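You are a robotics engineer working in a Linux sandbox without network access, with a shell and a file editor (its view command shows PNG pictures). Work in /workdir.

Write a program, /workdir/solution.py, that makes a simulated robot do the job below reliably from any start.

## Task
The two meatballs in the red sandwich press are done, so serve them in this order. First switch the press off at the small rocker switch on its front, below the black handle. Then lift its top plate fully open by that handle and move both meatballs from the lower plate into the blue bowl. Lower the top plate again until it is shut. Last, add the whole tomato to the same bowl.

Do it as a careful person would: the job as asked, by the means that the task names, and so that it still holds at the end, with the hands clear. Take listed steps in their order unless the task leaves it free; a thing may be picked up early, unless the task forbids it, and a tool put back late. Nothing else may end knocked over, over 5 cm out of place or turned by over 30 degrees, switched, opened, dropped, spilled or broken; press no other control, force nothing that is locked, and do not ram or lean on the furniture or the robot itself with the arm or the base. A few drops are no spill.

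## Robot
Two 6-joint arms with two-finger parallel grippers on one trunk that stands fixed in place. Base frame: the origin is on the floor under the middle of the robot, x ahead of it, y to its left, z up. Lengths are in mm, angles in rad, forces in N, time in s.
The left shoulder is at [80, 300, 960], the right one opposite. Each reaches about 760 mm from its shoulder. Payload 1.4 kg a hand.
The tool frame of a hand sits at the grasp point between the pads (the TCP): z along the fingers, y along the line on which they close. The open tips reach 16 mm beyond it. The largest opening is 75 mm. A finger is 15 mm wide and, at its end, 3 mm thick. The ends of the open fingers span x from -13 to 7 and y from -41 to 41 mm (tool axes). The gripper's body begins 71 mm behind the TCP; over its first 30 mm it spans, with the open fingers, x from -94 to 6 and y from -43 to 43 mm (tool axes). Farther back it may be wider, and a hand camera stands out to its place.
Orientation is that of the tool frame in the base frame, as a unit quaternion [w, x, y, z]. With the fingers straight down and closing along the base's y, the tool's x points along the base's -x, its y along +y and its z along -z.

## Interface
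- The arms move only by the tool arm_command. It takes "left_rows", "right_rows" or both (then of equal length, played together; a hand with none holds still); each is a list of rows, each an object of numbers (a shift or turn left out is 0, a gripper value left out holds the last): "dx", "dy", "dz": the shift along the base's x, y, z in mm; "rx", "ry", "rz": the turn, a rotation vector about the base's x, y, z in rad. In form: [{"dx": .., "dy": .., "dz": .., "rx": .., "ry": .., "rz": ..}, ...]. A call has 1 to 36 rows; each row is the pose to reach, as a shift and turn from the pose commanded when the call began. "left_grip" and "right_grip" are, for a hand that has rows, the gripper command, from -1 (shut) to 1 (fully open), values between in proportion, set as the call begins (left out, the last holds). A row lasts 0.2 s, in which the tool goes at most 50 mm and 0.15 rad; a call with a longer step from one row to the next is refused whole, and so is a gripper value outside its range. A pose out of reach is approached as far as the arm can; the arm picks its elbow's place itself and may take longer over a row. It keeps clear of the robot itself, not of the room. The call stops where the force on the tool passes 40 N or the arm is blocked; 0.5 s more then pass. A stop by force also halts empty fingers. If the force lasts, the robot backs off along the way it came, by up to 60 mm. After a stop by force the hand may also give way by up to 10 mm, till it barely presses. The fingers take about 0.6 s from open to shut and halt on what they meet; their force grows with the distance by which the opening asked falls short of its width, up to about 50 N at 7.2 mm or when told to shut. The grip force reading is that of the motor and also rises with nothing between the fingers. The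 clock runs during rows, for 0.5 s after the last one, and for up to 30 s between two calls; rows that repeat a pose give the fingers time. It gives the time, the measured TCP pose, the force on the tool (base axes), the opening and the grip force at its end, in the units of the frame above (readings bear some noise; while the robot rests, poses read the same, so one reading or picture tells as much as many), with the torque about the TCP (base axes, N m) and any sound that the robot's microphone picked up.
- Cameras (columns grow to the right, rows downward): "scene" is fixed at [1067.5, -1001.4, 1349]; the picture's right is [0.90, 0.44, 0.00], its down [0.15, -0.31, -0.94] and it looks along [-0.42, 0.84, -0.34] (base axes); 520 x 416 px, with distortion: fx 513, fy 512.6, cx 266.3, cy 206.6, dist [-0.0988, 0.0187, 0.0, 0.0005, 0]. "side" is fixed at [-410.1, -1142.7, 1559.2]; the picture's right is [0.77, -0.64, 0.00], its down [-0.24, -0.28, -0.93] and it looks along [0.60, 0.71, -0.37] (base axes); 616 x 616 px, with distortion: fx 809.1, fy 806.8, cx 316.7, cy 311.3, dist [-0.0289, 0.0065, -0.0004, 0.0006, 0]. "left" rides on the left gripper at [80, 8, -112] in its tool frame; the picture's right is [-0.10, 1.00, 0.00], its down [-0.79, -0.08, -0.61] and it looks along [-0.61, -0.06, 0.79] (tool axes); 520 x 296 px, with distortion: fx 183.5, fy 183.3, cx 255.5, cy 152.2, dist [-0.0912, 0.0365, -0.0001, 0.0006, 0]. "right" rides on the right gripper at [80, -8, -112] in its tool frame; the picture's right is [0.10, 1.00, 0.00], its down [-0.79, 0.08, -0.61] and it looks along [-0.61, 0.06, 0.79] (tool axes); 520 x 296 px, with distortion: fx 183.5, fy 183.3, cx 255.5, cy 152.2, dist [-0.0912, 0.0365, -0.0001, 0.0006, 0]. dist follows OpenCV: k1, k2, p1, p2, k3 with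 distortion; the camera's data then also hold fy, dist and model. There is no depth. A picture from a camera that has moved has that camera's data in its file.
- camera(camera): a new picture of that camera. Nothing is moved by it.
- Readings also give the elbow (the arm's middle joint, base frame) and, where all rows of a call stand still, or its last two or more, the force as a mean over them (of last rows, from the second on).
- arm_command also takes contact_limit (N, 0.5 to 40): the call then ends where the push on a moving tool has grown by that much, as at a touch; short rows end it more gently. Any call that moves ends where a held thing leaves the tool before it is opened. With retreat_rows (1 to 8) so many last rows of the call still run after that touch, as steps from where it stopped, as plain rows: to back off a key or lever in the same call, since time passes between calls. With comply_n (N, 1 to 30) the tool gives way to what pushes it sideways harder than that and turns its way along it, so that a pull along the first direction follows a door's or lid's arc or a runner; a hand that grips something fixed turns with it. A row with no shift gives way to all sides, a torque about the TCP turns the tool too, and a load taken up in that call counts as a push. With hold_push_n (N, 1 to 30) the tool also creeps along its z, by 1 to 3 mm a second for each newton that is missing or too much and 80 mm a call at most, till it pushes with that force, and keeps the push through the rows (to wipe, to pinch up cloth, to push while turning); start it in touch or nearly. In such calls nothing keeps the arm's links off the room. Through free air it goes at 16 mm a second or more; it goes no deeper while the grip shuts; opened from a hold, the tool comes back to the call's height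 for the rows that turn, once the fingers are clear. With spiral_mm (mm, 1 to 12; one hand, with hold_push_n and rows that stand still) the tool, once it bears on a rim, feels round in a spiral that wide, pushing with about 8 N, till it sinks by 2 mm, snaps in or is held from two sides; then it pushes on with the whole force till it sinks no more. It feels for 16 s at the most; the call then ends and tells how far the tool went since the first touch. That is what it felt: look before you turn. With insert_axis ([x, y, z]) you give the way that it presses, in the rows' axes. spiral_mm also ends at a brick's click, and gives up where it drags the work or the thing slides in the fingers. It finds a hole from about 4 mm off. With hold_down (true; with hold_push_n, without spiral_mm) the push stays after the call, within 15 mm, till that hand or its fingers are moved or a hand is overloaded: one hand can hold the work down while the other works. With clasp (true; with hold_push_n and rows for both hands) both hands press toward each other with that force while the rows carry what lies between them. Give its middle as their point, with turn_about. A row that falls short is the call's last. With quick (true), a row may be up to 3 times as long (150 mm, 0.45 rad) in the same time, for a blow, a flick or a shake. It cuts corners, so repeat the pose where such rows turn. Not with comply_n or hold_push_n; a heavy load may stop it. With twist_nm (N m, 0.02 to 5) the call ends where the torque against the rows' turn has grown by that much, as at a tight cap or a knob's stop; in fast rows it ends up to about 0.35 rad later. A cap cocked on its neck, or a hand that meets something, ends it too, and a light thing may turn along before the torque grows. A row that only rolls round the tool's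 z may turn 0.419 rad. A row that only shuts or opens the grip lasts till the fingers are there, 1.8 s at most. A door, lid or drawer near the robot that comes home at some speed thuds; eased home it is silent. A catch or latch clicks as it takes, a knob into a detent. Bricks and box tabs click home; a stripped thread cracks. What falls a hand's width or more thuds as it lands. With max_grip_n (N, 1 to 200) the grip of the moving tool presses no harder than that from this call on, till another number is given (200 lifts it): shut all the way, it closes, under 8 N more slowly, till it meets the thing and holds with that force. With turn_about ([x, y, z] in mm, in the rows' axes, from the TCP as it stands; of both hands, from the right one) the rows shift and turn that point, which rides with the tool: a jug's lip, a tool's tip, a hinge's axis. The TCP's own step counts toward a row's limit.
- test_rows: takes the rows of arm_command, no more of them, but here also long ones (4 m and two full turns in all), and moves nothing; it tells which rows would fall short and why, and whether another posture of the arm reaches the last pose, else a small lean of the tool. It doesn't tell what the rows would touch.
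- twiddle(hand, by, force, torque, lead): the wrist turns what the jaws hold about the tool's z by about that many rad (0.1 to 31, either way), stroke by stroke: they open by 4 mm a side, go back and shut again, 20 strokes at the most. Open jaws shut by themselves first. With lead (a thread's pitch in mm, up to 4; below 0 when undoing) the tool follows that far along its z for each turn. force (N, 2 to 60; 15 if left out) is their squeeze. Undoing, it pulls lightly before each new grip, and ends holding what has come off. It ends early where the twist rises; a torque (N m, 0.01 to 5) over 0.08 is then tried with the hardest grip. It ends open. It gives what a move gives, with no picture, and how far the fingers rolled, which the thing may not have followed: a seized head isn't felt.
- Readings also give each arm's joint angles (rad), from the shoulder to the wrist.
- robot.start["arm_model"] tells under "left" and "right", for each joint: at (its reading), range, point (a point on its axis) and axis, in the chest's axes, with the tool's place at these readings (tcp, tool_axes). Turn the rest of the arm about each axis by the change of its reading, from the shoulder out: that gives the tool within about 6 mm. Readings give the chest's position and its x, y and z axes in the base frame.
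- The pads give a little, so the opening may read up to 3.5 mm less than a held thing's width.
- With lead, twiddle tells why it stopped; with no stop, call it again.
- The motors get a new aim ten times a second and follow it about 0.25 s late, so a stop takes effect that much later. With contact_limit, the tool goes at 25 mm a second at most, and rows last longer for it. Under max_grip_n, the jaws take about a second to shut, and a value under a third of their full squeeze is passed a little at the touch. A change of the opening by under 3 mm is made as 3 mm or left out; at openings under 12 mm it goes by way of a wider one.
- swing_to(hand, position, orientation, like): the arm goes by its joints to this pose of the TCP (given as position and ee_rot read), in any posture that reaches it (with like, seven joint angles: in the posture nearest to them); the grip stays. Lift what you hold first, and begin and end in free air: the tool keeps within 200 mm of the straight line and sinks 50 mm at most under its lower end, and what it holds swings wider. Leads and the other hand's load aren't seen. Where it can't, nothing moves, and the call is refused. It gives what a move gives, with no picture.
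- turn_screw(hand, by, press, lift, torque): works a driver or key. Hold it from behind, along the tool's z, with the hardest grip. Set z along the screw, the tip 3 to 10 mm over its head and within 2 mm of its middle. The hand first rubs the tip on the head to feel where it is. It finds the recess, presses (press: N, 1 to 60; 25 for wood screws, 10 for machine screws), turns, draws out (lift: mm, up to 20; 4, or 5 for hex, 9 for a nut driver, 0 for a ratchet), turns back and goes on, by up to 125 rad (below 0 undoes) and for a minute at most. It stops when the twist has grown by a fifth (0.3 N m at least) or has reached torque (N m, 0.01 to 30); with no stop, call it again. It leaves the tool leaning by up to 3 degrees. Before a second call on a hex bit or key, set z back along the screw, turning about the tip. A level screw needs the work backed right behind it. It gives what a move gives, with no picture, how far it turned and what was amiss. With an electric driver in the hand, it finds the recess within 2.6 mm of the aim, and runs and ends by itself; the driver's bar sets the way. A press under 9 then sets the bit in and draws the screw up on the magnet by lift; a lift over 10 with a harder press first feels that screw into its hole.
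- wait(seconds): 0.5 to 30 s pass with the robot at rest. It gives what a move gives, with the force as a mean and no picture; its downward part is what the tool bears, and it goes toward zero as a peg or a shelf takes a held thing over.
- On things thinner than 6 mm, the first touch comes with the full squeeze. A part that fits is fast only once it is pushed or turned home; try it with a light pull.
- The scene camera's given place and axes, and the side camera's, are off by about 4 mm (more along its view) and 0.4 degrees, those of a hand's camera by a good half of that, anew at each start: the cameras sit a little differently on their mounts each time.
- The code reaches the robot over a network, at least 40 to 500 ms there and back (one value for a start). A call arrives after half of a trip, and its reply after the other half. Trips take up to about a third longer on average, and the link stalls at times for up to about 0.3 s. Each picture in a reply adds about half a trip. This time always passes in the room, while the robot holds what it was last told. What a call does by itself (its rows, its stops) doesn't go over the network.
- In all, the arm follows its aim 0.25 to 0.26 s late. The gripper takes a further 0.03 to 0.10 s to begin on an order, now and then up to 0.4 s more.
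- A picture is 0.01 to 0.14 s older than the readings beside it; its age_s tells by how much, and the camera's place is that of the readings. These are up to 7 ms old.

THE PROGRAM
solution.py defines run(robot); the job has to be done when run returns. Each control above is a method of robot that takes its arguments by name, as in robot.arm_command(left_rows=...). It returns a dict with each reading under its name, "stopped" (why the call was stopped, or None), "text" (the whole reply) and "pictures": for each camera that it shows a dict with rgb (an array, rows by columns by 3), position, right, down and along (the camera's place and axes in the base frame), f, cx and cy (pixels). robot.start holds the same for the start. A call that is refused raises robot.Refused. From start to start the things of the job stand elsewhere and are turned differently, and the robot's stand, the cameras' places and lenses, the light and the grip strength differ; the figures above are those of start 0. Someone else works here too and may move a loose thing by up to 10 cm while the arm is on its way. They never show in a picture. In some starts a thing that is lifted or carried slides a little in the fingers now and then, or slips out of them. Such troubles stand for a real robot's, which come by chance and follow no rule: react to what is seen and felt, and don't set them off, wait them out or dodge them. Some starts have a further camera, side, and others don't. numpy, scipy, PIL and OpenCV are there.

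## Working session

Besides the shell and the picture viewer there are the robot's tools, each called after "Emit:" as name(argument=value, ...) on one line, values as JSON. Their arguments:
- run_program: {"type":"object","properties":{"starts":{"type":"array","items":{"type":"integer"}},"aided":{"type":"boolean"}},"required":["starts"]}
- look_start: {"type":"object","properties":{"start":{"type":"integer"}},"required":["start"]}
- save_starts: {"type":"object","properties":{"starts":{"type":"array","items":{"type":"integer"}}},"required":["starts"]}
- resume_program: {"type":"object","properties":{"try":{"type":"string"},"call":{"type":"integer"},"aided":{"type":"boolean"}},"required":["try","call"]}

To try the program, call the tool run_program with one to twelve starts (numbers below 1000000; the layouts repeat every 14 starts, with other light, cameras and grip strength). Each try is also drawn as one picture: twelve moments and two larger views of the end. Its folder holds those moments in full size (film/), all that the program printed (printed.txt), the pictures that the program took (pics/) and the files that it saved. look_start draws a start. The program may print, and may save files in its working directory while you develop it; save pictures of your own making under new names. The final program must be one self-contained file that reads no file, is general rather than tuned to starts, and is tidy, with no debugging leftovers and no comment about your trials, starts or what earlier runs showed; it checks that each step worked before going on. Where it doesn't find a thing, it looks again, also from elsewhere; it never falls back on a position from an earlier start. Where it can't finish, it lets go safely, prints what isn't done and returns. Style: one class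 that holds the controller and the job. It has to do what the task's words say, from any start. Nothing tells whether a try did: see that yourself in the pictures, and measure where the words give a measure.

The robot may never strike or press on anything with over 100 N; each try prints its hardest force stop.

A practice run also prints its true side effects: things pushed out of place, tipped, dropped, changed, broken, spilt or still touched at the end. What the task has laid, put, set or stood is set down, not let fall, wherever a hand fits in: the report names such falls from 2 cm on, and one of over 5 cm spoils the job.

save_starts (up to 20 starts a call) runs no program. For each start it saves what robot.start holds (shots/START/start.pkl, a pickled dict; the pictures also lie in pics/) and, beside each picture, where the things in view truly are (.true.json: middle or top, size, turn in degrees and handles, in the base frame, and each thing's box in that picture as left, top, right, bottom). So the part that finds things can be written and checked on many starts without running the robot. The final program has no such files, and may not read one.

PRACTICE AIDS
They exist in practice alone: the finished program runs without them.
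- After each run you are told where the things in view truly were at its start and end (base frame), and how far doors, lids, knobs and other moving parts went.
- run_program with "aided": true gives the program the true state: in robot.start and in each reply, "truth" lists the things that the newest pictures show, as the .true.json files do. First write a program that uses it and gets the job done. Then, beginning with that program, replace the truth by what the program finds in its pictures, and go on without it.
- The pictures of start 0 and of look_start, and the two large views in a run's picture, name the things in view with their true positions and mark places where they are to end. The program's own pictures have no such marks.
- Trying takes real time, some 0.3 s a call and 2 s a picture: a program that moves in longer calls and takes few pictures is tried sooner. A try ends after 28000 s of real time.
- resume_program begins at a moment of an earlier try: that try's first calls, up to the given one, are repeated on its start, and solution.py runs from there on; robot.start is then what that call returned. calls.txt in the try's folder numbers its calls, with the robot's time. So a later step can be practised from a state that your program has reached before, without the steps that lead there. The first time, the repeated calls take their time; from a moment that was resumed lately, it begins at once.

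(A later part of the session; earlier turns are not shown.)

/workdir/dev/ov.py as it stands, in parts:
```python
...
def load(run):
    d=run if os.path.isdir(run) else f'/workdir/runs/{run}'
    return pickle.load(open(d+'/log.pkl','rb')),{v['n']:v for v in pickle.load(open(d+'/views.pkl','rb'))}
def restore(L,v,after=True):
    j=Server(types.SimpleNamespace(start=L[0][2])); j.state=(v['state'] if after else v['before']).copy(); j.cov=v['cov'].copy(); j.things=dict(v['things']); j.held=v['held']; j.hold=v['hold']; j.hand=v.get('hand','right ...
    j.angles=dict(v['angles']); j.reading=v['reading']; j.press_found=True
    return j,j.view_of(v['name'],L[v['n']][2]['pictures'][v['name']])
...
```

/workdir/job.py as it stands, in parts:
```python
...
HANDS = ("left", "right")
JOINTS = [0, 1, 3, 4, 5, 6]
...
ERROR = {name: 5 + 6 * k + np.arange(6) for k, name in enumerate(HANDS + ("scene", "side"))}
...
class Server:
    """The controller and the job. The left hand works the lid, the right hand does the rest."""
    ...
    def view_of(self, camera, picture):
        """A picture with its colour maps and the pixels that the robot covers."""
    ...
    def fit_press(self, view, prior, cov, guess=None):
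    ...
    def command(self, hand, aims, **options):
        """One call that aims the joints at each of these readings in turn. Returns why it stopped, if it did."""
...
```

```bash
cd /workdir/dev; cat > t3.py <<'E'
from ov import *
import glob
for pat in sys.argv[1:]:
  for d in sorted(glob.glob('/workdir/runs/'+pat+'*')):
    if not os.path.exists(d+'/views.pkl'): continue
    V={v['n']:v for v in pickle.load(open(d+'/views.pkl','rb'))}
    out=[]
    for hand in HANDS:
        vs=[v for v in V.values() if v['name']==hand]
        p=np.array([np.degrees(v['state'][ERROR[hand]][1:4].sum()) for v in vs]); 
        if len(vs)<3: continue
        med=np.median(p)
        out.append(f"{hand[0]} med {med:.1f} sd {1.48*np.median(abs(p-med)):.1f} "+' '.join(f"{v['n']}:{'U' if not v['aligned'] else ''}{x-med:.1f}" for v,x in zip(vs,p) if abs(x-med)>2 or not v['aligned']))
    print(os.path.basename(d),' | '.join(out))
E
python t3.py 013 014 015 016 017
```

```text
015_start1 l med 0.3 sd 0.5  | r med 2.5 sd 1.0 
015_start11 l med 0.2 sd 0.1  | r med 0.4 sd 0.5 
015_start2 l med -2.8 sd 0.4  | r med 0.9 sd 0.4 
015_start3 l med 2.1 sd 0.1  | r med 4.9 sd 0.9 
015_start5 l med 3.1 sd 0.3  | r med 1.6 sd 0.6 
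015_start9 l med -0.0 sd 0.1  | r med 1.1 sd 1.0 
016_start0 l med 2.0 sd 0.2  | r med 4.1 sd 0.2 
016_start1 l med -0.1 sd 0.9  | r med 2.2 sd 0.2 
016_start10 l med 0.2 sd 0.4  | r med 1.7 sd 0.3 
016_start12 l med 1.9 sd 0.3  | r med 3.3 sd 0.2 
016_start13 l med 0.7 sd 0.4  | r med 2.1 sd 0.2 
016_start2 l med -2.8 sd 0.5  | r med 0.9 sd 0.2 169:U0.3 171:U0.3 173:U0.3
016_start3 l med 1.8 sd 0.3  | r med 4.5 sd 0.6 
016_start4 l med 1.6 sd 0.3  | r med 1.7 sd 0.4 
016_start5 l med 3.4 sd 0.1  | r med 1.0 sd 0.5 
016_start7 l med -0.5 sd 1.2  | r med 4.8 sd 0.2 
016_start8 l med 1.8 sd 0.3  | r med 2.9 sd 0.2 
016_start9 l med -0.4 sd 0.7  | r med 0.8 sd 0.2 
017_start0 l med 1.9 sd 0.3  | r med 4.2 sd 0.3 
017_start11 l med 0.4 sd 0.2  | r med 0.5 sd 0.2 
017_start14 l med 1.7 sd 0.4  | r med 4.1 sd 0.2 
017_start15 l med -0.3 sd 0.6  | r med 1.9 sd 0.1 71:U0.5
017_start21 l med -0.9 sd 0.4  | r med 4.8 sd 0.4 7:3.0 9:U3.0 11:U3.0 66:U-0.5 70:U-0.5 201:U0.6
017_start23 l med -0.9 sd 0.2  | r med 0.8 sd 0.5 
017_start24 l med 0.1 sd 0.3  | r med 2.1 sd 0.2 
017_start26 l med 1.6 sd 0.3  | r med 3.2 sd 0.3 
017_start27 l med 0.4 sd 0.6  | r med 2.1 sd 0.4 
017_start28 l med 1.8 sd 0.2  | r med 4.2 sd 0.2 220:U-1.5
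017_start6 l med -0.6 sd 0.5  | r med -0.7 sd 0.2 
017_start7 l med -0.5 sd 1.3  | r med 4.9 sd 0.3 
```

```bash
cd /workdir/runs; for d in 016_* 017_*; do python3 - $d <<'E'
import sys,numpy as np
L=[l.split() for l in open(sys.argv[1]+'/calls.txt')]
dt=[float(b[1])-float(a[1]) for a,b in zip(L,L[1:]) if a[3]=='arm_command' and b[3]=='camera']
print(sys.argv[1],np.round(np.percentile(dt,[10,50,90]),2), L[-1][1])
E
done; sed -n 60,72p 017_start21/calls.txt; python3 - <<'E'
import pickle,numpy as np
L=pickle.load(open('/workdir/runs/017_start21/log.pkl','rb'))
for n in (6,65,69,200):
    print(n,len(L[n][1]['right_rows'])); 
    for r in L[n][1]['right_rows']: print('   ',np.round(list(r.values()),2))
print(L[65][2]['text'])
E
```

```text
016_start0 [0.1 0.2 0.2] 326.6
016_start1 [0.1  0.1  0.17] 294.2
016_start10 [0.2 0.3 0.3] 382.9
016_start12 [0.  0.1 0.1] 294.9
016_start13 [0.1 0.1 0.2] 340.8
016_start2 [0.3 0.4 0.4] 345.6
016_start3 [0.04 0.1  0.1 ] 272.2
016_start4 [0.1 0.1 0.2] 307.9
016_start5 [0.1 0.1 0.2] 299.1
016_start7 [0.2 0.3 0.3] 340.1
016_start8 [0.1 0.1 0.1] 294.9
016_start9 [0.3 0.4 0.4] 332.6
017_start0 [0.1 0.2 0.2] 385.1
017_start11 [0.1 0.2 0.2] 303.6
017_start14 [0.1 0.2 0.2] 304.2
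017_start15 [0.1 0.1 0.2] 304.4
017_start21 [0.1 0.1 0.2] 336.4
017_start23 [0.2 0.2 0.3] 376.1
017_start24 [0.3 0.3 0.4] 328.1
017_start26 [0.1 0.1 0.1] 292.6
017_start27 [0.3 0.3 0.4] 373.3
017_start28 [0.  0.1 0.1] 350.8
017_start6 [0.1 0.1 0.1] 284.7
017_start7 [0.2 0.3 0.3] 350.3
60 93.1 s camera
61 94.9 s arm_command
62 98.7 s arm_command
63 98.9 s camera
64 103.3 s arm_command
65 105.5 s arm_command
66 105.6 s camera
67 107.4 s arm_command
68 108.9 s arm_command
69 111.2 s arm_command
70 111.3 s camera
71 115.7 s arm_command
72 115.8 s camera
6 8
    [ 1.465e+01 -7.300e-01 -9.990e+00 -0.000e+00  1.000e-02  4.000e-02]
    [ 3.665e+01 -5.280e+00 -1.840e+01 -1.000e-02  1.000e-02  1.000e-01]
    [ 6.839e+01 -1.469e+01 -3.233e+01 -1.000e-02  1.000e-02  2.000e-01]
    [ 9.851e+01 -2.684e+01 -4.760e+01 -2.000e-02 -1.000e-02  3.000e-01]
    [ 1.2689e+02 -4.1400e+01 -6.4010e+01 -2.0000e-02 -3.0000e-02  3.9000e-01]
    [ 1.5341e+02 -5.8100e+01 -8.1400e+01 -3.0000e-02 -6.0000e-02  4.7000e-01]
    [ 1.7001e+02 -7.0330e+01 -9.3480e+01 -3.0000e-02 -8.0000e-02  5.3000e-01]
    [ 1.7797e+02 -7.6750e+01 -9.9650e+01 -4.0000e-02 -1.0000e-01  5.6000e-01]
65 8
    [ 6.27  5.44 -6.23 -0.    0.02 -0.03]
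    [ 17.11  17.52 -19.43  -0.     0.05  -0.09]
    [ 31.13  36.29 -41.61  -0.     0.09  -0.18]
    [ 42.77  55.67 -65.97  -0.     0.13  -0.28]
    [ 51.69  74.86 -91.67   0.     0.17  -0.37]
    [ 5.7980e+01  9.3570e+01 -1.1845e+02  1.0000e-02  2.0000e-01 -4.6000e-01]
    [ 6.0760e+01  1.0568e+02 -1.3683e+02  1.0000e-02  2.1000e-01 -5.2000e-01]
    [ 6.1740e+01  1.1160e+02 -1.4616e+02  2.0000e-02  2.2000e-01 -5.5000e-01]
69 8
    [-7.740e+00 -1.380e+00  1.122e+01 -2.000e-02 -1.000e-02  1.000e-02]
    [-2.033e+01 -2.060e+00  2.777e+01 -5.000e-02 -2.000e-02  2.000e-02]
    [-3.999e+01 -4.700e+00  5.186e+01 -9.000e-02 -4.000e-02  4.000e-02]
    [-6.041e+01 -9.300e+00  7.498e+01 -1.400e-01 -6.000e-02  6.000e-02]
    [-8.141e+01 -1.585e+01  9.709e+01 -1.800e-01 -8.000e-02  8.000e-02]
    [-1.0282e+02 -2.4340e+01  1.1813e+02 -2.3000e-01 -1.0000e-01  9.0000e-02]
    [-1.1722e+02 -3.1070e+01  1.3153e+02 -2.5000e-01 -1.1000e-01  1.0000e-01]
    [-1.2445e+02 -3.4760e+01  1.3805e+02 -2.7000e-01 -1.2000e-01  1.1000e-01]
200 5
    [  3.89 -10.7    1.05   0.05  -0.    -0.02]
    [ 9.850e+00 -2.859e+01  5.050e+00  1.400e-01 -1.000e-02 -4.000e-02]
    [ 1.449e+01 -4.724e+01  9.730e+00  2.200e-01 -3.000e-02 -6.000e-02]
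    [ 1.762e+01 -6.666e+01  1.507e+01  3.000e-01 -5.000e-02 -8.000e-02]
    [ 1.855e+01 -7.667e+01  1.800e+01  3.400e-01 -5.000e-02 -9.000e-02]
clock: 105.5
left_position: [769.5, 295.8, 1097.4]
left_ee_rot: [0.386, 0.441, 0.624, 0.516]
left_contact_force: [-1.5, -2.0, 1.1]
left_ft_torque: [0.02, 0.06, 0.3]
left_grip_width: 19.8
left_finger_force: 15.4
left_joint angles: [0.169, 1.159, 0.0, 0.353, 0.251, 2.044, -1.456]
left_elbow: [317.9, 255.9, 1066.0]
right_position: [568.0, 28.4, 910.8]
right_ee_rot: [0.287, -0.269, 0.912, 0.114]
right_contact_force: [-3.7, -2.3, -1.3]
right_ft_torque: [0.05, -0.02, 0.1]
right_grip_width: 52.0
right_finger_force: 0.0
right_joint angles: [0.557, 1.068, 0.0, 0.567, 0.88, 1.506, 0.003]
right_elbow: [274.0, -167.1, 1086.9]
right joints allow a turn about the tool's z of: [2.094, -2.094]
chest position: [0.1, -0.1, 960.0]
chest axes: [[1.0, 0.0, -0.0001], [0.0, 1.0, 0.0001], [0.0001, -0.0001, 1.0]]
```

```bash
cd /workdir; cat > solution.py <<'E'
import numpy as np, cv2, time
def run(robot):
    ims=[]
    for k in range(10):
        o=robot.camera(camera='scene' if k in (0,9) else 'right'); 
        p=list(o['pictures'].values())[0]
        ims.append(p['rgb'])
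    a,b=ims[0],ims[9]
    cv2.imwrite('/workdir/v/ab.png',cv2.resize(np.hstack([a,b,cv2.absdiff(a,b)*2])[...,::-1],None,fx=1.3,fy=1.3))
    cv2.imwrite('/workdir/v/cd.png',np.vstack([np.hstack([ims[1],ims[3]]),np.hstack([ims[5],ims[8]])])[...,::-1])
E
```

```text
(no output)
```

Emit:
resume_program(try="017_start21", call=65)

```text
start 21: the program ran to its end; ended at 107 s after 10 calls; force stops 0; side effects: panini lid is still touched; picture: runs/020_start21/film.png
truly, at the start (base frame, mm): sandwich press switch middle [580.0, -48.0, 767.0], turned to 7.0 degrees (shut -7.0, open 7.0); sandwich press plate middle [614.0, 110.0, 852.0], turned to 7.9 degrees (shut 0.0, open 100.0); meatball middle [582.0, 28.0, 815.0], turned 28.0 degrees; blue rice bowl middle [735.0, -181.0, 768.0], turned -106.0 degrees; meatball middle [523.0, 156.0, 815.0], turned 37.0 degrees; tomato middle [547.0, -218.0, 766.0], turned -4.0 degrees; sandwich press middle [629.0, 121.0, 774.0], turned -55.0 degrees; sandwich press cord middle [757.0, 281.0, 775.0]
truly, at the end (base frame, mm): sandwich press switch middle [580.0, -48.0, 768.0], turned to -7.0 degrees (shut -7.0, open 7.0); sandwich press plate middle [763.0, 214.0, 946.0], turned to 99.9 degrees (shut 0.0, open 100.0); meatball middle [582.0, 28.0, 815.0], turned 28.0 degrees; blue rice bowl middle [735.0, -181.0, 768.0], turned -106.0 degrees; meatball middle [523.0, 156.0, 815.0], turned 37.0 degrees; tomato middle [547.0, -218.0, 766.0], turned -4.0 degrees; sandwich press middle [629.0, 121.0, 774.0], turned -55.0 degrees; sandwich press cord middle [757.0, 281.0, 775.0]; sandwich press plug middle [850.0, 300.0, 754.0], turned -90.0 degrees; strawberry middle [950.0, -150.0, 757.0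], turned -90.0 degrees
truly, parts that move: sandwich press switch turns from -7 (shut) to 7 (open) degrees: 7 at the start, -7 to 7 on the way, -7 at the end; sandwich press plate turns from 0 (shut) to 100 (open) degrees: 7.9 at the start, 7.9 to 99.9 on the way, 99.9 at the end
```

View /workdir/v/ab.png

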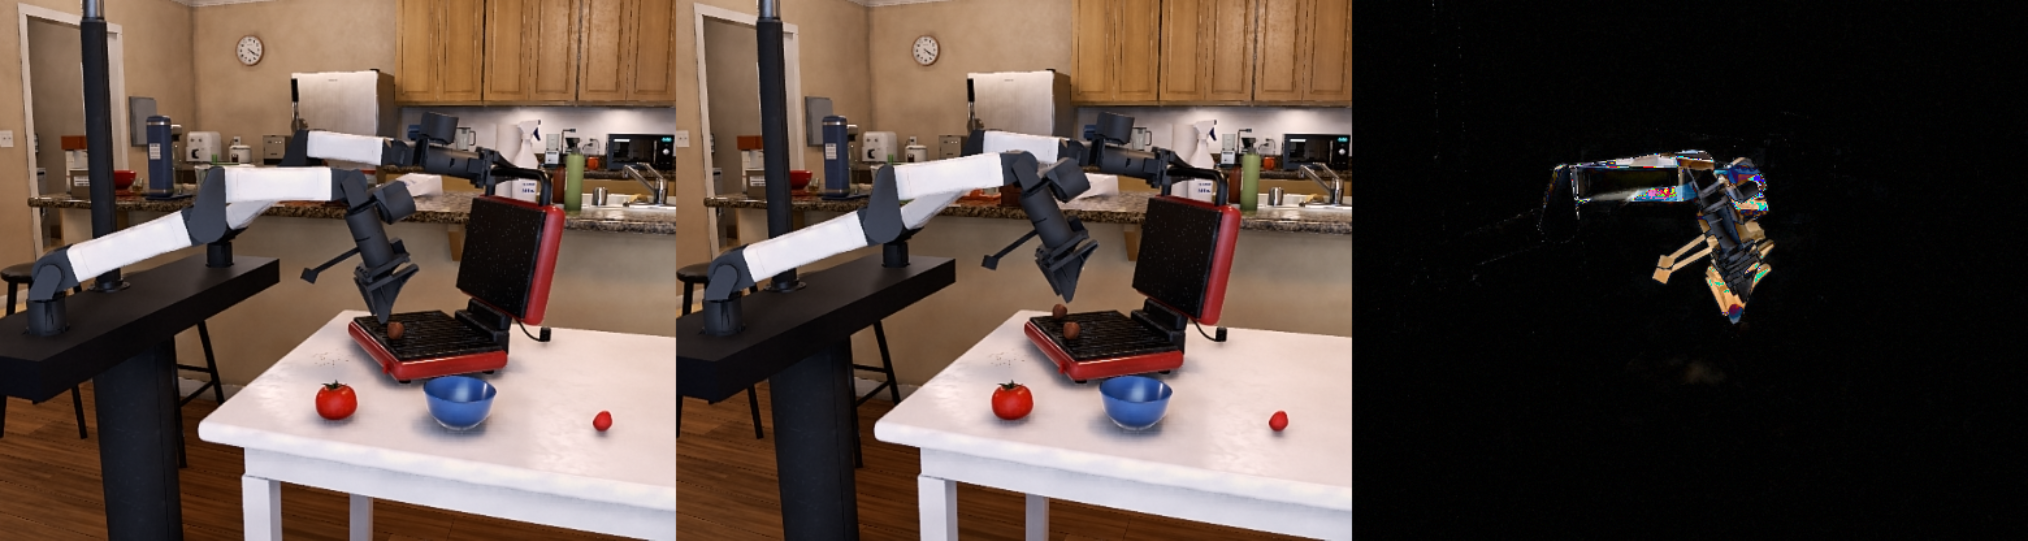

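```bash
cd /workdir; cat > solution.py <<'E'
import sys; sys.path.insert(0,'/workdir/dev')
from ov import *
def run(robot):
    L,V=load('017_start21'); j,_=restore(L,V[77],True); arm=j.arms['right']
    qa=np.array(L[64][2]['right_joint angles'])[JOINTS]; qb=np.array(L[65][2]['right_joint angles'])[JOINTS]
    qb=qb-np.radians([0,6,0,-6,0,0])
    j.robot=robot; j.reading=robot.start; j.angles['right']=j.aims['right']=np.array(robot.start['right_joint angles'])[JOINTS]
    rec=[]
    base=j.state.copy(); cov0=j.cov.copy()
    def shot():
        p=robot.camera(camera='right')['pictures']['right']; rec.append((tag,p,j.reading['right_grip_width']))
    for n in (8,8,8,12,12,16,16,24):
        for q in (qb,qa):
            s=np.r_[0,np.cumsum(np.convolve(np.ones(n-2),np.ones(3)))][1:]; s/=s[-1]
            a=j.aims['right']; j.command('right',a+s[:,None]*(q-a)); tag=(n,j.reading['clock'],np.degrees(j.angles['right']).round(1))
            for k in range(3): shot()
            robot.wait(seconds=1); shot()
    pickle.dump(rec,open('/workdir/v/rec.pkl','wb'))
E
cat > dev/t4.py <<'E'
from ov import *
L,V=load('017_start21'); j,_=restore(L,V[77],True)
rec=pickle.load(open('/workdir/v/rec.pkl','rb')); last=None
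for tag,p,w in rec:
    view=j.view_of('right',p); cov=j.cov.copy(); i=ERROR['right'][2]; cov[i,i]+=np.radians(1.5)**2; best=None
    for d in (0,3,-3,6,-6,9,-9):
        g=j.state.copy(); g[i]+=np.radians(d)
        f=j.fit_press(view,g,cov,g)
        if best is None or f[2]*f[3]>best[2]*best[3]: best=f
        if f[3]>0.75: break
    if tag is not last: print('\n',tag,end=' ')
    last=tag
    print('%.1f(%.1f)'%(np.degrees((best[0]-j.state)[ERROR['right']][1:4].sum()),best[3]),end=' ')
E
```

```text
(no output)
```

Emit:
resume_program(try="017_start21", call=64)

```text
start 21: the program ran to its end; ended at 194 s after 96 calls; force stops 0; side effects: panini lid is still touched; picture: runs/021_start21/film.png
truly, at the start (base frame, mm): sandwich press switch middle [580.0, -48.0, 767.0], turned to 7.0 degrees (shut -7.0, open 7.0); sandwich press plate middle [614.0, 110.0, 852.0], turned to 7.9 degrees (shut 0.0, open 100.0); meatball middle [582.0, 28.0, 815.0], turned 28.0 degrees; blue rice bowl middle [735.0, -181.0, 768.0], turned -106.0 degrees; meatball middle [523.0, 156.0, 815.0], turned 37.0 degrees; tomato middle [547.0, -218.0, 766.0], turned -4.0 degrees; sandwich press middle [629.0, 121.0, 774.0], turned -55.0 degrees; sandwich press cord middle [757.0, 281.0, 775.0]
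truly, at the end (base frame, mm): sandwich press switch middle [580.0, -48.0, 768.0], turned to -7.0 degrees (shut -7.0, open 7.0); sandwich press plate middle [763.0, 215.0, 946.0], turned to 100.0 degrees (shut 0.0, open 100.0); meatball middle [582.0, 28.0, 815.0], turned 28.0 degrees; blue rice bowl middle [735.0, -181.0, 768.0], turned -106.0 degrees; meatball middle [523.0, 156.0, 815.0], turned 37.0 degrees; tomato middle [547.0, -218.0, 766.0], turned -4.0 degrees; sandwich press cord middle [757.0, 281.0, 775.0]; sandwich press middle [629.0, 121.0, 774.0], turned -55.0 degrees; sandwich press plug middle [850.0, 300.0, 754.0], turned -90.0 degrees
truly, parts that move: sandwich press switch turns from -7 (shut) to 7 (open) degrees: 7 at the start, -7 to 7 on the way, -7 at the end; sandwich press plate turns from 0 (shut) to 100 (open) degrees: 7.9 at the start, 7.8 to 100 on the way, 100 at the end
```

```bash
cd /workdir/dev; python t4.py
```

```text
 (8, 105.5, array([31.7, 55.5, 32. , 56. , 85.6, -0.1])) 5.3(0.9) 4.4(0.9) 3.3(0.9) 0.1(0.8) 
 (8, 110.1, array([ 21.7,  26.3,  63.2,  55.2,  67.9, -38.2])) -5.3(0.8) -4.6(0.7) -3.5(0.8) -0.3(0.8) 
 (8, 114.7, array([31.6, 54.7, 33.4, 54.8, 85.5, -0.4])) 4.2(0.8) 3.3(0.9) 2.3(0.9) -0.1(0.8) 
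 (8, 119.4, array([ 21.6,  25.7,  63.8,  55.6,  67.5, -38.3])) -6.4(0.8) -5.6(0.7) -4.4(0.8) -0.4(0.9) 
 (8, 124.0, array([31.5, 54.8, 33.1, 55.5, 85.2, -0.4])) 4.4(0.9) 3.6(1.0) 3.2(0.9) 0.0(0.8) 
 (8, 128.5, array([ 21.8,  25.9,  63.6,  54.8,  67.6, -38.3])) -4.1(0.8) -3.2(0.8) -2.0(0.8) -0.3(0.8) 
 (12, 134.0, array([31.6, 54.5, 34.1, 55.5, 85.3, -0.5])) 0.7(1.0) -0.1(0.8) -0.1(0.8) -0.1(0.9) 
 (12, 139.4, array([ 21.7,  25.9,  63.6,  54.6,  67.6, -38.3])) -0.3(0.8) -0.3(0.9) -0.3(0.8) -0.3(0.8) 
 (12, 144.9, array([31.6, 55.2, 32.5, 56. , 85.3, -0.4])) 2.3(0.9) 1.3(0.9) 0.2(0.8) 0.0(0.8) 
 (12, 150.4, array([ 21.6,  26.1,  62.9,  54.5,  67.5, -38.3])) -1.4(0.8) -0.5(0.8) -0.4(0.9) -0.3(0.9) 
 (16, 156.8, array([31.8, 56.3, 32.8, 57. , 85.6, -0.2])) 0.2(0.9) 0.1(0.9) 0.1(0.8) 0.1(0.8) 
 (16, 163.1, array([ 21.7,  26.1,  64.1,  54.7,  67.7, -38.2])) -0.3(0.9) -0.4(0.9) -0.3(0.9) -0.3(0.8) 
 (16, 169.7, array([31.7, 55.5, 32.6, 56.3, 85.5, -0.2])) 0.1(0.8) -0.0(0.8) 0.0(0.8) 0.0(0.8) 
 (16, 175.9, array([ 21.8,  26.5,  63.2,  55.1,  67.8, -38. ])) -0.3(0.9) -0.3(0.9) -0.3(0.9) -0.4(0.9) 
 (24, 183.9, array([31.7, 56.7, 29.5, 57.9, 85.5, -0.2])) 2.2(0.9) 1.2(0.8) 0.6(0.8) 0.4(0.8) 
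 (24, 191.7, array([ 21.8,  26.2,  64.1,  54.5,  67.9, -38.1])) -0.3(0.9) -0.3(0.8) -0.3(0.9) -0.3(0.9) 
```

```bash
cd /workdir; cat > solution.py <<'E'
import sys; sys.path.insert(0,'/workdir/dev')
from ov import *
def run(robot):
    j=Server(robot); out=[]
    for hand in HANDS:
        sg=1 if hand=='right' else -1
        qa=np.radians([0,15,64,55,90,0]); qb=np.radians([0,40,32,60,90,0])
        qa[4]=qb[4]=j.angles[hand][4]
        res=[]
        for n,q in ((14,qa),(8,qb),(8,qa),(8,qb),(8,qa)):
            s=np.r_[0,np.cumsum(np.convolve(np.ones(n-2),np.ones(3)))][1:]; s/=s[-1]
            a=j.aims[hand]; j.command(hand,a+s[:,None]*(q-a))
            g=lambda:cv2.cvtColor(robot.camera(camera=hand)['pictures'][hand]['rgb'],cv2.COLOR_RGB2GRAY)
            A=g(); robot.wait(seconds=1); B=g()
            m=cv2.matchTemplate(B[:170,180:340],A[40:120,190:330],cv2.TM_CCOEFF_NORMED); y,x=np.unravel_index(m.argmax(),m.shape)
            res.append(f'{y-40}({m.max():.1f})')
        out.append(hand+' '+' '.join(res))
    print(' | '.join(out))
E
```

```text
(no output)
```

Emit:
run_program(starts=[7,21,0,28,3,15], aided=true)

```text
start 7: the program ran to its end; ended at 53 s after 40 calls; force stops 0; side effects: none; picture: runs/022_start7/film.png
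truly, at the start (base frame, mm): sandwich press switch middle [580.0, -48.0, 767.0], turned to 7.0 degrees (shut -7.0, open 7.0); sandwich press plate middle [614.0, 110.0, 852.0], turned to 7.9 degrees (shut 0.0, open 100.0); meatball middle [582.0, 28.0, 815.0], turned 28.0 degrees; blue rice bowl middle [735.0, -181.0, 768.0], turned -106.0 degrees; meatball middle [523.0, 156.0, 815.0], turned 37.0 degrees; tomato middle [547.0, -218.0, 766.0], turned -4.0 degrees; sandwich press middle [629.0, 121.0, 774.0], turned -55.0 degrees; sandwich press cord middle [757.0, 281.0, 775.0]
truly, at the end (base frame, mm): sandwich press switch middle [580.0, -48.0, 767.0], turned to 7.0 degrees (shut -7.0, open 7.0); sandwich press plate middle [614.0, 110.0, 852.0], turned to 7.9 degrees (shut 0.0, open 100.0); blue rice bowl middle [735.0, -181.0, 768.0], turned -106.0 degrees; tomato middle [547.0, -218.0, 766.0], turned -4.0 degrees; sandwich press middle [629.0, 121.0, 774.0], turned -55.0 degrees; sandwich press cord middle [757.0, 281.0, 775.0]
truly, parts that move: sandwich press switch turns from -7 (shut) to 7 (open) degrees: 7 at the start, 7 to 7 on the way, 7 at the end; sandwich press plate turns from 0 (shut) to 100 (open) degrees: 7.9 at the start, 7.9 to 7.9 on the way, 7.9 at the end
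left 0(1.0) 0(1.0) 0(1.0) 0(1.0) 0(1.0) | right 0(1.0) -8(1.0) 1(1.0) -10(1.0) 0(1.0)

start 21: the program ran to its end; ended at 45 s after 40 calls; force stops 0; side effects: none; picture: runs/022_start21/film.png
truly, at the start (base frame, mm): sandwich press switch middle [580.0, -48.0, 767.0], turned to 7.0 degrees (shut -7.0, open 7.0); sandwich press plate middle [614.0, 110.0, 852.0], turned to 7.9 degrees (shut 0.0, open 100.0); meatball middle [582.0, 28.0, 815.0], turned 28.0 degrees; blue rice bowl middle [735.0, -181.0, 768.0], turned -106.0 degrees; meatball middle [523.0, 156.0, 815.0], turned 37.0 degrees; tomato middle [547.0, -218.0, 766.0], turned -4.0 degrees; sandwich press middle [629.0, 121.0, 774.0], turned -55.0 degrees; sandwich press cord middle [757.0, 281.0, 775.0]
truly, at the end (base frame, mm): sandwich press switch middle [580.0, -48.0, 767.0], turned to 7.0 degrees (shut -7.0, open 7.0); sandwich press plate middle [614.0, 110.0, 852.0], turned to 7.9 degrees (shut 0.0, open 100.0); meatball middle [582.0, 28.0, 815.0], turned 28.0 degrees; blue rice bowl middle [735.0, -181.0, 768.0], turned -106.0 degrees; tomato middle [547.0, -218.0, 766.0], turned -4.0 degrees; sandwich press middle [629.0, 121.0, 774.0], turned -55.0 degrees; sandwich press cord middle [757.0, 281.0, 775.0]
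truly, parts that move: sandwich press switch turns from -7 (shut) to 7 (open) degrees: 7 at the start, 7 to 7 on the way, 7 at the end; sandwich press plate turns from 0 (shut) to 100 (open) degrees: 7.9 at the start, 7.9 to 7.9 on the way, 7.9 at the end
left 0(1.0) 0(1.0) 0(1.0) 0(1.0) 0(1.0) | right 0(1.0) -1(1.0) 1(1.0) -8(1.0) 0(1.0)

start 0: the program ran to its end; ended at 49 s after 40 calls; force stops 0; side effects: none; picture: runs/022_start0/film.png
truly, at the start (base frame, mm): sandwich press switch middle [580.0, 2.0, 767.0], turned to 7.0 degrees (shut -7.0, open 7.0); sandwich press plate middle [614.0, 160.0, 851.0], turned to 7.4 degrees (shut 0.0, open 100.0); meatball middle [617.0, 51.0, 815.0], turned 79.0 degrees; blue rice bowl middle [768.0, -121.0, 768.0], turned 94.0 degrees; meatball middle [562.0, 111.0, 815.0], turned -88.0 degrees; tomato middle [504.0, -86.0, 766.0], turned 19.0 degrees; sandwich press middle [629.0, 171.0, 774.0], turned -55.0 degrees; sandwich press cord middle [757.0, 331.0, 775.0]
truly, at the end (base frame, mm): sandwich press switch middle [580.0, 2.0, 767.0], turned to 7.0 degrees (shut -7.0, open 7.0); sandwich press plate middle [614.0, 160.0, 851.0], turned to 7.4 degrees (shut 0.0, open 100.0); meatball middle [617.0, 51.0, 815.0], turned 79.0 degrees; blue rice bowl middle [768.0, -121.0, 768.0], turned 94.0 degrees; meatball middle [562.0, 111.0, 815.0], turned -88.0 degrees; tomato middle [504.0, -86.0, 766.0], turned 19.0 degrees; sandwich press middle [629.0, 171.0, 774.0], turned -55.0 degrees; sandwich press cord middle [757.0, 331.0, 775.0]
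truly, parts that move: sandwich press switch turns from -7 (shut) to 7 (open) degrees: 7 at the start, 7 to 7 on the way, 7 at the end; sandwich press plate turns from 0 (shut) to 100 (open) degrees: 7.4 at the start, 7.4 to 7.4 on the way, 7.4 at the end
left 0(1.0) 0(1.0) 0(1.0) 0(1.0) 0(1.0) | right 0(1.0) 0(1.0) 0(1.0) 0(1.0) 0(1.0)

start 28: the program ran to its end; ended at 41 s after 40 calls; force stops 0; side effects: none; picture: runs/022_start28/film.png
truly, at the start (base frame, mm): sandwich press switch middle [580.0, 2.0, 767.0], turned to 7.0 degrees (shut -7.0, open 7.0); sandwich press plate middle [614.0, 160.0, 851.0], turned to 7.4 degrees (shut 0.0, open 100.0); meatball middle [617.0, 51.0, 815.0], turned 79.0 degrees; blue rice bowl middle [768.0, -121.0, 768.0], turned 94.0 degrees; meatball middle [562.0, 111.0, 815.0], turned -88.0 degrees; tomato middle [504.0, -86.0, 766.0], turned 19.0 degrees; sandwich press middle [629.0, 171.0, 774.0], turned -55.0 degrees; sandwich press cord middle [757.0, 331.0, 775.0]
truly, at the end (base frame, mm): sandwich press switch middle [580.0, 2.0, 767.0], turned to 7.0 degrees (shut -7.0, open 7.0); sandwich press plate middle [614.0, 160.0, 851.0], turned to 7.4 degrees (shut 0.0, open 100.0); meatball middle [617.0, 51.0, 815.0], turned 79.0 degrees; blue rice bowl middle [768.0, -121.0, 768.0], turned 94.0 degrees; meatball middle [562.0, 111.0, 815.0], turned -88.0 degrees; tomato middle [504.0, -86.0, 766.0], turned 19.0 degrees; sandwich press middle [629.0, 171.0, 774.0], turned -55.0 degrees; sandwich press cord middle [757.0, 331.0, 775.0]
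truly, parts that move: sandwich press switch turns from -7 (shut) to 7 (open) degrees: 7 at the start, 7 to 7 on the way, 7 at the end; sandwich press plate turns from 0 (shut) to 100 (open) degrees: 7.4 at the start, 7.4 to 7.4 on the way, 7.4 at the end
left 0(1.0) 0(1.0) 0(1.0) 0(1.0) 0(1.0) | right 0(1.0) 0(1.0) 0(1.0) -1(1.0) 0(1.0)

start 3: the program ran to its end; ended at 43 s after 40 calls; force stops 0; side effects: none; picture: runs/022_start3/film.png
truly, at the start (base frame, mm): sandwich press switch middle [530.0, 2.0, 767.0], turned to 7.0 degrees (shut -7.0, open 7.0); sandwich press plate middle [564.0, 160.0, 853.0], turned to 8.2 degrees (shut 0.0, open 100.0); meatball middle [553.0, 104.0, 815.0], turned -58.0 degrees; blue rice bowl middle [617.0, -130.0, 768.0], turned -160.0 degrees; tomato middle [367.0, -199.0, 766.0], turned 144.0 degrees; sandwich press middle [579.0, 171.0, 774.0], turned -55.0 degrees; sandwich press cord middle [707.0, 331.0, 775.0]; sandwich press plug middle [800.0, 350.0, 754.0], turned -90.0 degrees
truly, at the end (base frame, mm): sandwich press switch middle [530.0, 2.0, 767.0], turned to 7.0 degrees (shut -7.0, open 7.0); sandwich press plate middle [564.0, 160.0, 853.0], turned to 8.2 degrees (shut 0.0, open 100.0); blue rice bowl middle [617.0, -130.0, 768.0], turned -160.0 degrees; tomato middle [367.0, -199.0, 766.0], turned 144.0 degrees; sandwich press middle [579.0, 171.0, 774.0], turned -55.0 degrees; sandwich press cord middle [707.0, 331.0, 775.0]
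truly, parts that move: sandwich press switch turns from -7 (shut) to 7 (open) degrees: 7 at the start, 7 to 7 on the way, 7 at the end; sandwich press plate turns from 0 (shut) to 100 (open) degrees: 8.2 at the start, 8.2 to 8.2 on the way, 8.2 at the end
left 0(1.0) 0(1.0) 0(1.0) 0(1.0) 0(1.0) | right 0(1.0) -12(1.0) 2(1.0) -2(1.0) 0(1.0)

start 15: the program ran to its end; ended at 46 s after 40 calls; force stops 0; side effects: none; picture: runs/022_start15/film.png
truly, at the start (base frame, mm): sandwich press switch middle [580.0, -48.0, 767.0], turned to 7.0 degrees (shut -7.0, open 7.0); sandwich press plate middle [614.0, 110.0, 854.0], turned to 8.6 degrees (shut 0.0, open 100.0); meatball middle [645.0, 6.0, 815.0], turned 73.0 degrees; blue rice bowl middle [779.0, -182.0, 768.0], turned -90.0 degrees; meatball middle [546.0, 136.0, 815.0], turned -87.0 degrees; tomato middle [526.0, -210.0, 766.0], turned -122.0 degrees; sandwich press middle [629.0, 121.0, 774.0], turned -55.0 degrees; sandwich press cord middle [757.0, 281.0, 775.0]
truly, at the end (base frame, mm): sandwich press switch middle [580.0, -48.0, 767.0], turned to 7.0 degrees (shut -7.0, open 7.0); sandwich press plate middle [614.0, 110.0, 854.0], turned to 8.6 degrees (shut 0.0, open 100.0); meatball middle [645.0, 6.0, 815.0], turned 73.0 degrees; blue rice bowl middle [779.0, -182.0, 768.0], turned -90.0 degrees; tomato middle [526.0, -210.0, 766.0], turned -122.0 degrees; sandwich press middle [629.0, 121.0, 774.0], turned -55.0 degrees; sandwich press cord middle [757.0, 281.0, 775.0]
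truly, parts that move: sandwich press switch turns from -7 (shut) to 7 (open) degrees: 7 at the start, 7 to 7 on the way, 7 at the end; sandwich press plate turns from 0 (shut) to 100 (open) degrees: 8.6 at the start, 8.6 to 8.6 on the way, 8.6 at the end
left 0(1.0) 0(1.0) 0(1.0) 0(1.0) 0(1.0) | right 0(1.0) 0(1.0) 0(1.0) 0(1.0) 0(1.0)
```

```bash
cd /workdir; cat > solution.py <<'E'
import sys; sys.path.insert(0,'/workdir/dev')
from ov import *
def run(robot):
    j=Server(robot); hand='right'; res=[]
    def q_of(e): 
        q=np.radians([0,40-(e-32)*25/32,e,60-(e-32)*5/32,90,0]); q[4]=np.pi/2; return q
    def go(n,q):
        s=np.r_[0,np.cumsum(np.convolve(np.ones(max(n-2,1)),np.ones(3)))][1:]; s/=s[-1]
        a=j.aims[hand]; j.command(hand,a+s[:,None]*(q-a))
    g=lambda:cv2.cvtColor(robot.camera(camera=hand)['pictures'][hand]['rgb'],cv2.COLOR_RGB2GRAY)
    go(20,q_of(54))
    for n,es in ((4,(48,42,36,30,24,18,24,30,36,42,48,54)),(14,(24,54,24,54)),(22,(24,54,24,54))):
        for e in es:
            go(n,q_of(e)); r=np.degrees(j.angles[hand][2])
            A=g(); o=robot.wait(seconds=1); B=g()
            m=cv2.matchTemplate(B[:170,180:340],A[40:120,190:330],cv2.TM_CCOEFF_NORMED); y,x=np.unravel_index(m.argmax(),m.shape)
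            res.append(f'{e}:{r-e:+.1f},{np.degrees(o["right_joint angles"][3])-e:+.1f},{y-40}px')
        res.append('\n')
    print(' '.join(res))
E
```

```text
(no output)
```

Emit:
run_program(starts=[21,3], aided=true)

```text
start 21: the program ran to its end; ended at 96 s after 81 calls; force stops 1, the hardest at 40 N; side effects: none; picture: runs/023_start21/film.png
truly, at the start (base frame, mm): sandwich press switch middle [580.0, -48.0, 767.0], turned to 7.0 degrees (shut -7.0, open 7.0); sandwich press plate middle [614.0, 110.0, 852.0], turned to 7.9 degrees (shut 0.0, open 100.0); meatball middle [582.0, 28.0, 815.0], turned 28.0 degrees; blue rice bowl middle [735.0, -181.0, 768.0], turned -106.0 degrees; meatball middle [523.0, 156.0, 815.0], turned 37.0 degrees; tomato middle [547.0, -218.0, 766.0], turned -4.0 degrees; sandwich press middle [629.0, 121.0, 774.0], turned -55.0 degrees; sandwich press cord middle [757.0, 281.0, 775.0]
truly, at the end (base frame, mm): sandwich press switch middle [580.0, -48.0, 767.0], turned to 7.0 degrees (shut -7.0, open 7.0); sandwich press plate middle [614.0, 110.0, 852.0], turned to 7.9 degrees (shut 0.0, open 100.0); meatball middle [582.0, 28.0, 815.0], turned 28.0 degrees; blue rice bowl middle [735.0, -181.0, 768.0], turned -106.0 degrees; tomato middle [547.0, -218.0, 766.0], turned -4.0 degrees; sandwich press middle [629.0, 121.0, 774.0], turned -55.0 degrees; sandwich press cord middle [757.0, 281.0, 775.0]
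truly, parts that move: sandwich press switch turns from -7 (shut) to 7 (open) degrees: 7 at the start, 7 to 7 on the way, 7 at the end; sandwich press plate turns from 0 (shut) to 100 (open) degrees: 7.9 at the start, 7.9 to 7.9 on the way, 7.9 at the end
48:-0.7,-0.7,0px 42:-0.5,-0.5,0px 36:+0.4,+0.4,0px 30:-0.3,-0.4,5px 24:+0.8,+2.5,-2px 18:+8.0,+8.2,10px 24:+3.0,+2.6,-2px 30:+0.6,+1.8,2px 36:+0.5,+0.9,0px 42:-0.5,-0.6,0px 48:-0.6,-0.4,0px 54:-1.5,-1.4,0px 
 24:+4.5,+4.5,0px 54:-1.2,-1.2,0px 24:-2.5,+2.6,4px 54:-1.8,-1.6,11px 
 24:+2.3,+2.1,-2px 54:-0.6,-0.6,0px 24:+2.0,+1.5,-7px 54:-0.5,-0.5,0px

start 3: the program ran to its end; ended at 90 s after 81 calls; force stops 3, the hardest at 40 N; side effects: none; picture: runs/023_start3/film.png
truly, at the start (base frame, mm): sandwich press switch middle [530.0, 2.0, 767.0], turned to 7.0 degrees (shut -7.0, open 7.0); sandwich press plate middle [564.0, 160.0, 853.0], turned to 8.2 degrees (shut 0.0, open 100.0); meatball middle [553.0, 104.0, 815.0], turned -58.0 degrees; blue rice bowl middle [617.0, -130.0, 768.0], turned -160.0 degrees; tomato middle [367.0, -199.0, 766.0], turned 144.0 degrees; sandwich press middle [579.0, 171.0, 774.0], turned -55.0 degrees; sandwich press cord middle [707.0, 331.0, 775.0]; sandwich press plug middle [800.0, 350.0, 754.0], turned -90.0 degrees
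truly, at the end (base frame, mm): sandwich press switch middle [530.0, 2.0, 767.0], turned to 7.0 degrees (shut -7.0, open 7.0); sandwich press plate middle [564.0, 160.0, 853.0], turned to 8.2 degrees (shut 0.0, open 100.0); blue rice bowl middle [617.0, -130.0, 768.0], turned -160.0 degrees; tomato middle [367.0, -199.0, 766.0], turned 144.0 degrees; sandwich press middle [579.0, 171.0, 774.0], turned -55.0 degrees; sandwich press cord middle [707.0, 331.0, 775.0]; sandwich press plug middle [800.0, 350.0, 754.0], turned -90.0 degrees
truly, parts that move: sandwich press switch turns from -7 (shut) to 7 (open) degrees: 7 at the start, 7 to 7 on the way, 7 at the end; sandwich press plate turns from 0 (shut) to 100 (open) degrees: 8.2 at the start, 8.2 to 8.2 on the way, 8.2 at the end
48:+0.1,+0.1,0px 42:-1.5,-1.5,0px 36:-0.3,-0.3,0px 30:+2.0,+2.0,0px 24:+2.6,+2.6,0px 18:+7.5,+7.9,10px 24:-0.3,-0.3,0px 30:-1.0,-0.8,8px 36:-1.9,-1.8,0px 42:-0.5,-0.5,0px 48:-1.8,-1.7,0px 54:-1.9,-1.8,0px 
 24:-3.2,+0.6,-4px 54:-28.0,-29.0,0px 24:-0.8,-0.3,6px 54:-1.8,-1.3,7px 
 24:+2.0,+2.0,0px 54:-1.1,-1.1,0px 24:-1.3,-0.6,-5px 54:-1.5,-1.4,0px
```

```bash
cd /workdir/dev; cat > t5.py <<'E'
from ov import *
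import glob
for d in sorted(glob.glob('/workdir/runs/01[67]*'),key=lambda x:int(x.split('start')[1])%14):
    L,V=load(d); j=Server(types.SimpleNamespace(start=L[0][2])); s=os.path.basename(d)
    for hand in HANDS[::-1]:
        e=np.degrees(np.median([v['state'][ERROR[hand]] for v in V.values() if v['name']==hand],0))
        b=np.degrees([(np.array(o[hand+'_joint angles'])[3]-j.arms[hand]['zero'][2])*j.arms[hand]['sign'][2] for n,k,o in L if n=='arm_command' and hand+'_rows' in k])
        s+=f" | {hand[0]} e {e[1:4].round(1)} min bend {np.sort(b)[:4].round(0)} n<24 {(b<24).sum()}"
    print(s)
print(np.degrees(j.arms['right']['zero']),j.arms['right']['sign'],j.arms['right']['lengths'],np.degrees(j.arms['right']['range']))
E
python t5.py
```

```text
017_start0 | r e [ 0.8 -0.6  4.1] min bend [16. 17. 18. 18.] n<24 17 | l e [-1.3  2.   1.7] min bend [4. 4. 5. 6.] n<24 7
017_start28 | r e [ 1.2 -1.7  4.5] min bend [16. 17. 18. 19.] n<24 17 | l e [-0.3  0.8  1.2] min bend [10. 11. 16. 20.] n<24 4
016_start0 | r e [ 1.3 -1.6  4.4] min bend [12. 12. 14. 14.] n<24 16 | l e [-0.8  1.6  1.4] min bend [-1. -0.  1.  5.] n<24 6
017_start14 | r e [ 1.8 -2.3  4.5] min bend [16. 17. 17. 17.] n<24 14 | l e [-0.4  1.2  1. ] min bend [22. 22. 25. 28.] n<24 2
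017_start15 | r e [ 0.4 -0.3  1.7] min bend [14. 15. 15. 16.] n<24 19 | l e [-1.1  0.5 -0.2] min bend [24. 24. 27. 31.] n<24 1
016_start1 | r e [0.2 0.3 1.8] min bend [13. 14. 15. 15.] n<24 20 | l e [-1.3  1.2 -0.5] min bend [22. 23. 27. 31.] n<24 2
016_start2 | r e [ 0.7 -0.3  0.5] min bend [17. 18. 18. 18.] n<24 15 | l e [-1.8  1.6 -2.3] min bend [ 4.  7. 15. 17.] n<24 6
016_start3 | r e [0.1 0.5 3.9] min bend [20. 21. 21. 21.] n<24 17 | l e [-1.3  1.5  1.3] min bend [13. 15. 19. 23.] n<24 4
016_start4 | r e [-0.4  1.2  1.2] min bend [14. 14. 17. 17.] n<24 23 | l e [ 0.4 -0.5  2.1] min bend [32. 33. 34. 37.] n<24 0
016_start5 | r e [ 0.7 -0.3  0.6] min bend [ 9. 12. 12. 13.] n<24 14 | l e [ 0.7 -0.2  3. ] min bend [32. 33. 34. 37.] n<24 0
017_start6 | r e [ 0.2  0.6 -1.5] min bend [16. 16. 16. 17.] n<24 17 | l e [-0.3  0.1 -0.2] min bend [27. 28. 30. 32.] n<24 0
017_start7 | r e [ 2.7 -3.3  5.4] min bend [16. 17. 17. 17.] n<24 18 | l e [-2.7  2.5 -0.8] min bend [ 7.  8. 10. 18.] n<24 5
016_start7 | r e [ 2.6 -3.2  5.3] min bend [14. 14. 15. 15.] n<24 19 | l e [-1.8  2.2 -0.6] min bend [ 4.  6. 10. 15.] n<24 5
017_start21 | r e [ 1.9 -2.3  5.4] min bend [14. 16. 17. 17.] n<24 29 | l e [-1.9  1.3 -1. ] min bend [ 4.  7. 11. 12.] n<24 6
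016_start8 | r e [ 1.1 -0.5  2.5] min bend [17. 17. 17. 18.] n<24 20 | l e [-0.8  1.4  1.3] min bend [16. 16. 19. 23.] n<24 4
017_start23 | r e [-0.5  1.3 -0.1] min bend [13. 13. 16. 16.] n<24 20 | l e [-1.2  1.1 -1. ] min bend [19. 19. 22. 25.] n<24 3
016_start9 | r e [-0.2  1.   0.2] min bend [12. 13. 14. 14.] n<24 17 | l e [-0.9  0.5 -0.5] min bend [18. 19. 21. 24.] n<24 3
016_start10 | r e [0.3 0.  1.5] min bend [17. 17. 17. 18.] n<24 21 | l e [-0.8  0.2  0.5] min bend [25. 27. 29. 32.] n<24 0
017_start24 | r e [ 0.6 -0.1  1.6] min bend [15. 17. 18. 19.] n<24 20 | l e [-1.4  1.1  0.4] min bend [28. 29. 30. 31.] n<24 0
017_start11 | r e [ 0.3  0.2 -0.2] min bend [18. 20. 21. 21.] n<24 14 | l e [-0.3  0.8 -0.1] min bend [19. 20. 21. 21.] n<24 5
016_start12 | r e [ 1.1 -0.9  3.1] min bend [12. 15. 16. 17.] n<24 18 | l e [-0.4  1.3  0.9] min bend [15. 17. 19. 23.] n<24 4
017_start26 | r e [ 0.7 -0.6  3.3] min bend [15. 16. 17. 19.] n<24 14 | l e [-0.1  0.6  1.2] min bend [19. 19. 24. 28.] n<24 3
016_start13 | r e [ 1.  -0.2  1.5] min bend [12. 13. 15. 16.] n<24 24 | l e [-0.6  1.1  0.2] min bend [17. 17. 21. 26.] n<24 3
017_start27 | r e [0.6 0.2 1.5] min bend [15. 16. 16. 16.] n<24 15 | l e [-1.2  0.6  0.6] min bend [17. 17. 22. 26.] n<24 3
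[  0.    90.02  13.72 -13.74  90.     0.  ] [ 1. -1.  1.  1. -1.  1.] [264.04 252.3   73.99] [[-148.  173.]
 [ -88.  118.]
 [   2.  175.]
 [ -88.   88.]
 [   2.  178.]
 [-118.  118.]]
```

```bash
cd /workdir/dev; cat > t6.py <<'E'
from ov import *
hand=sys.argv[1]
for r in sys.argv[2:]:
    L,V=load(r); j=Server(types.SimpleNamespace(start=L[0][2])); arm=j.arms[hand]; print(r)
    lid=None
    for i,(n,k,o) in enumerate(L):
        for t in o.get('truth',[]):
            if t['name']=='sandwich press plate': lid=t['now']
        if n=='arm_command' and hand+'_rows' in k:
            q=np.degrees(np.array(o[hand+'_joint angles'])[JOINTS])
            if q[2]-13.7<30: print(i,len(k[hand+'_rows']),'lid',lid,'q',q.round(0),'bend %.0f'%(q[2]-13.7),'F',np.array(o[hand+'_contact_force']),'w',o[hand+'_grip_width'],o['stopped'] or '')
E
python t6.py left 016_start0 017_start7 016_start2
```

```text
016_start0
47 11 lid 94.2 q [  8.  53.  43.   4. 123. -81.] bend 30 F [-5.6 -1.   0. ] w 19.2 
49 8 lid 95.7 q [  8.  56.  38.   6. 123. -81.] bend 25 F [-8.7 -0.6 -2.1] w 19.2 
51 8 lid 97.1 q [  7.  58.  34.   7. 122. -82.] bend 21 F [-7.3  0.9 -2.5] w 19.2 
53 8 lid 98.2 q [  7.  61.  28.  10. 121. -82.] bend 15 F [-10.    1.3  -1.5] w 19.2 
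55 8 lid 98.5 q [  6.  66.  19.  13. 120. -82.] bend 5 F [-3.2 -0.6  1.3] w 19.2 
57 5 lid 99.0 q [  6.  70.  14.  16. 120. -83.] bend -0 F [ 1.6 -1.1 -0.3] w 19.2 
59 3 lid 100.0 q [  6.  71.  12.  14. 120. -84.] bend -1 F [-0.6 -0.3 -0.8] w 19.2 
103 3 lid 100.0 q [  5.  69.  15.  14. 120. -83.] bend 1 F [-0.4 -0.5  0.2] w 54.9 
017_start7
49 8 lid 95.3 q [ 12.  54.  42.   5. 119. -84.] bend 29 F [-8.5  0.  -2.5] w 20.0 
51 8 lid 96.4 q [ 11.  56.  39.   6. 118. -84.] bend 25 F [-14.3   1.8  -3.5] w 20.0 
53 8 lid 97.5 q [ 11.  58.  36.   7. 118. -84.] bend 22 F [-5.  -0.9 -1.1] w 20.0 
55 8 lid 98.6 q [ 10.  61.  31.   9. 117. -84.] bend 18 F [-6.9 -0.3 -1.3] w 20.0 
57 7 lid 99.7 q [ 10.  64.  24.  12. 116. -84.] bend 10 F [ 1.3 -1.9  0.9] w 20.0 
59 3 lid 99.9 q [ 10.  65.  22.  13. 116. -84.] bend 8 F [-1.2 -1.5  0.3] w 20.0 
112 3 lid 100.0 q [  9.  66.  21.  14. 117. -84.] bend 7 F [-1.3 -0.2  0.9] w 54.8 
016_start2
51 11 lid 96.9 q [  8.  44.  37.  52. 117. -63.] bend 23 F [-4.5 -0.4 -3.2] w 20.5 
53 8 lid 98.3 q [  7.  47.  31.  54. 116. -63.] bend 18 F [-4.5 -0.4 -3.9] w 20.5 
55 5 lid 99.0 q [  7.  49.  28.  55. 116. -64.] bend 15 F [-3.9 -0.6 -3.1] w 20.5 
57 4 lid 100.0 q [  6.  55.  18.  62. 116. -64.] bend 4 F [ 1.7 -0.9 -0.9] w 20.5 
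102 3 lid 100.0 q [  6.  54.  21.  59. 116. -64.] bend 7 F [-1.  -0.6 -0.1] w 55.4 
103 8 lid 100.0 q [  9.  39.  38.  59. 118. -62.] bend 24 F [-1.7  1.5 -3.9] w 55.4 
104 3 lid 100.0 q [  9.  39.  38.  59. 118. -62.] bend 24 F [-1.6  0.2 -1.2] w 75.1 
```

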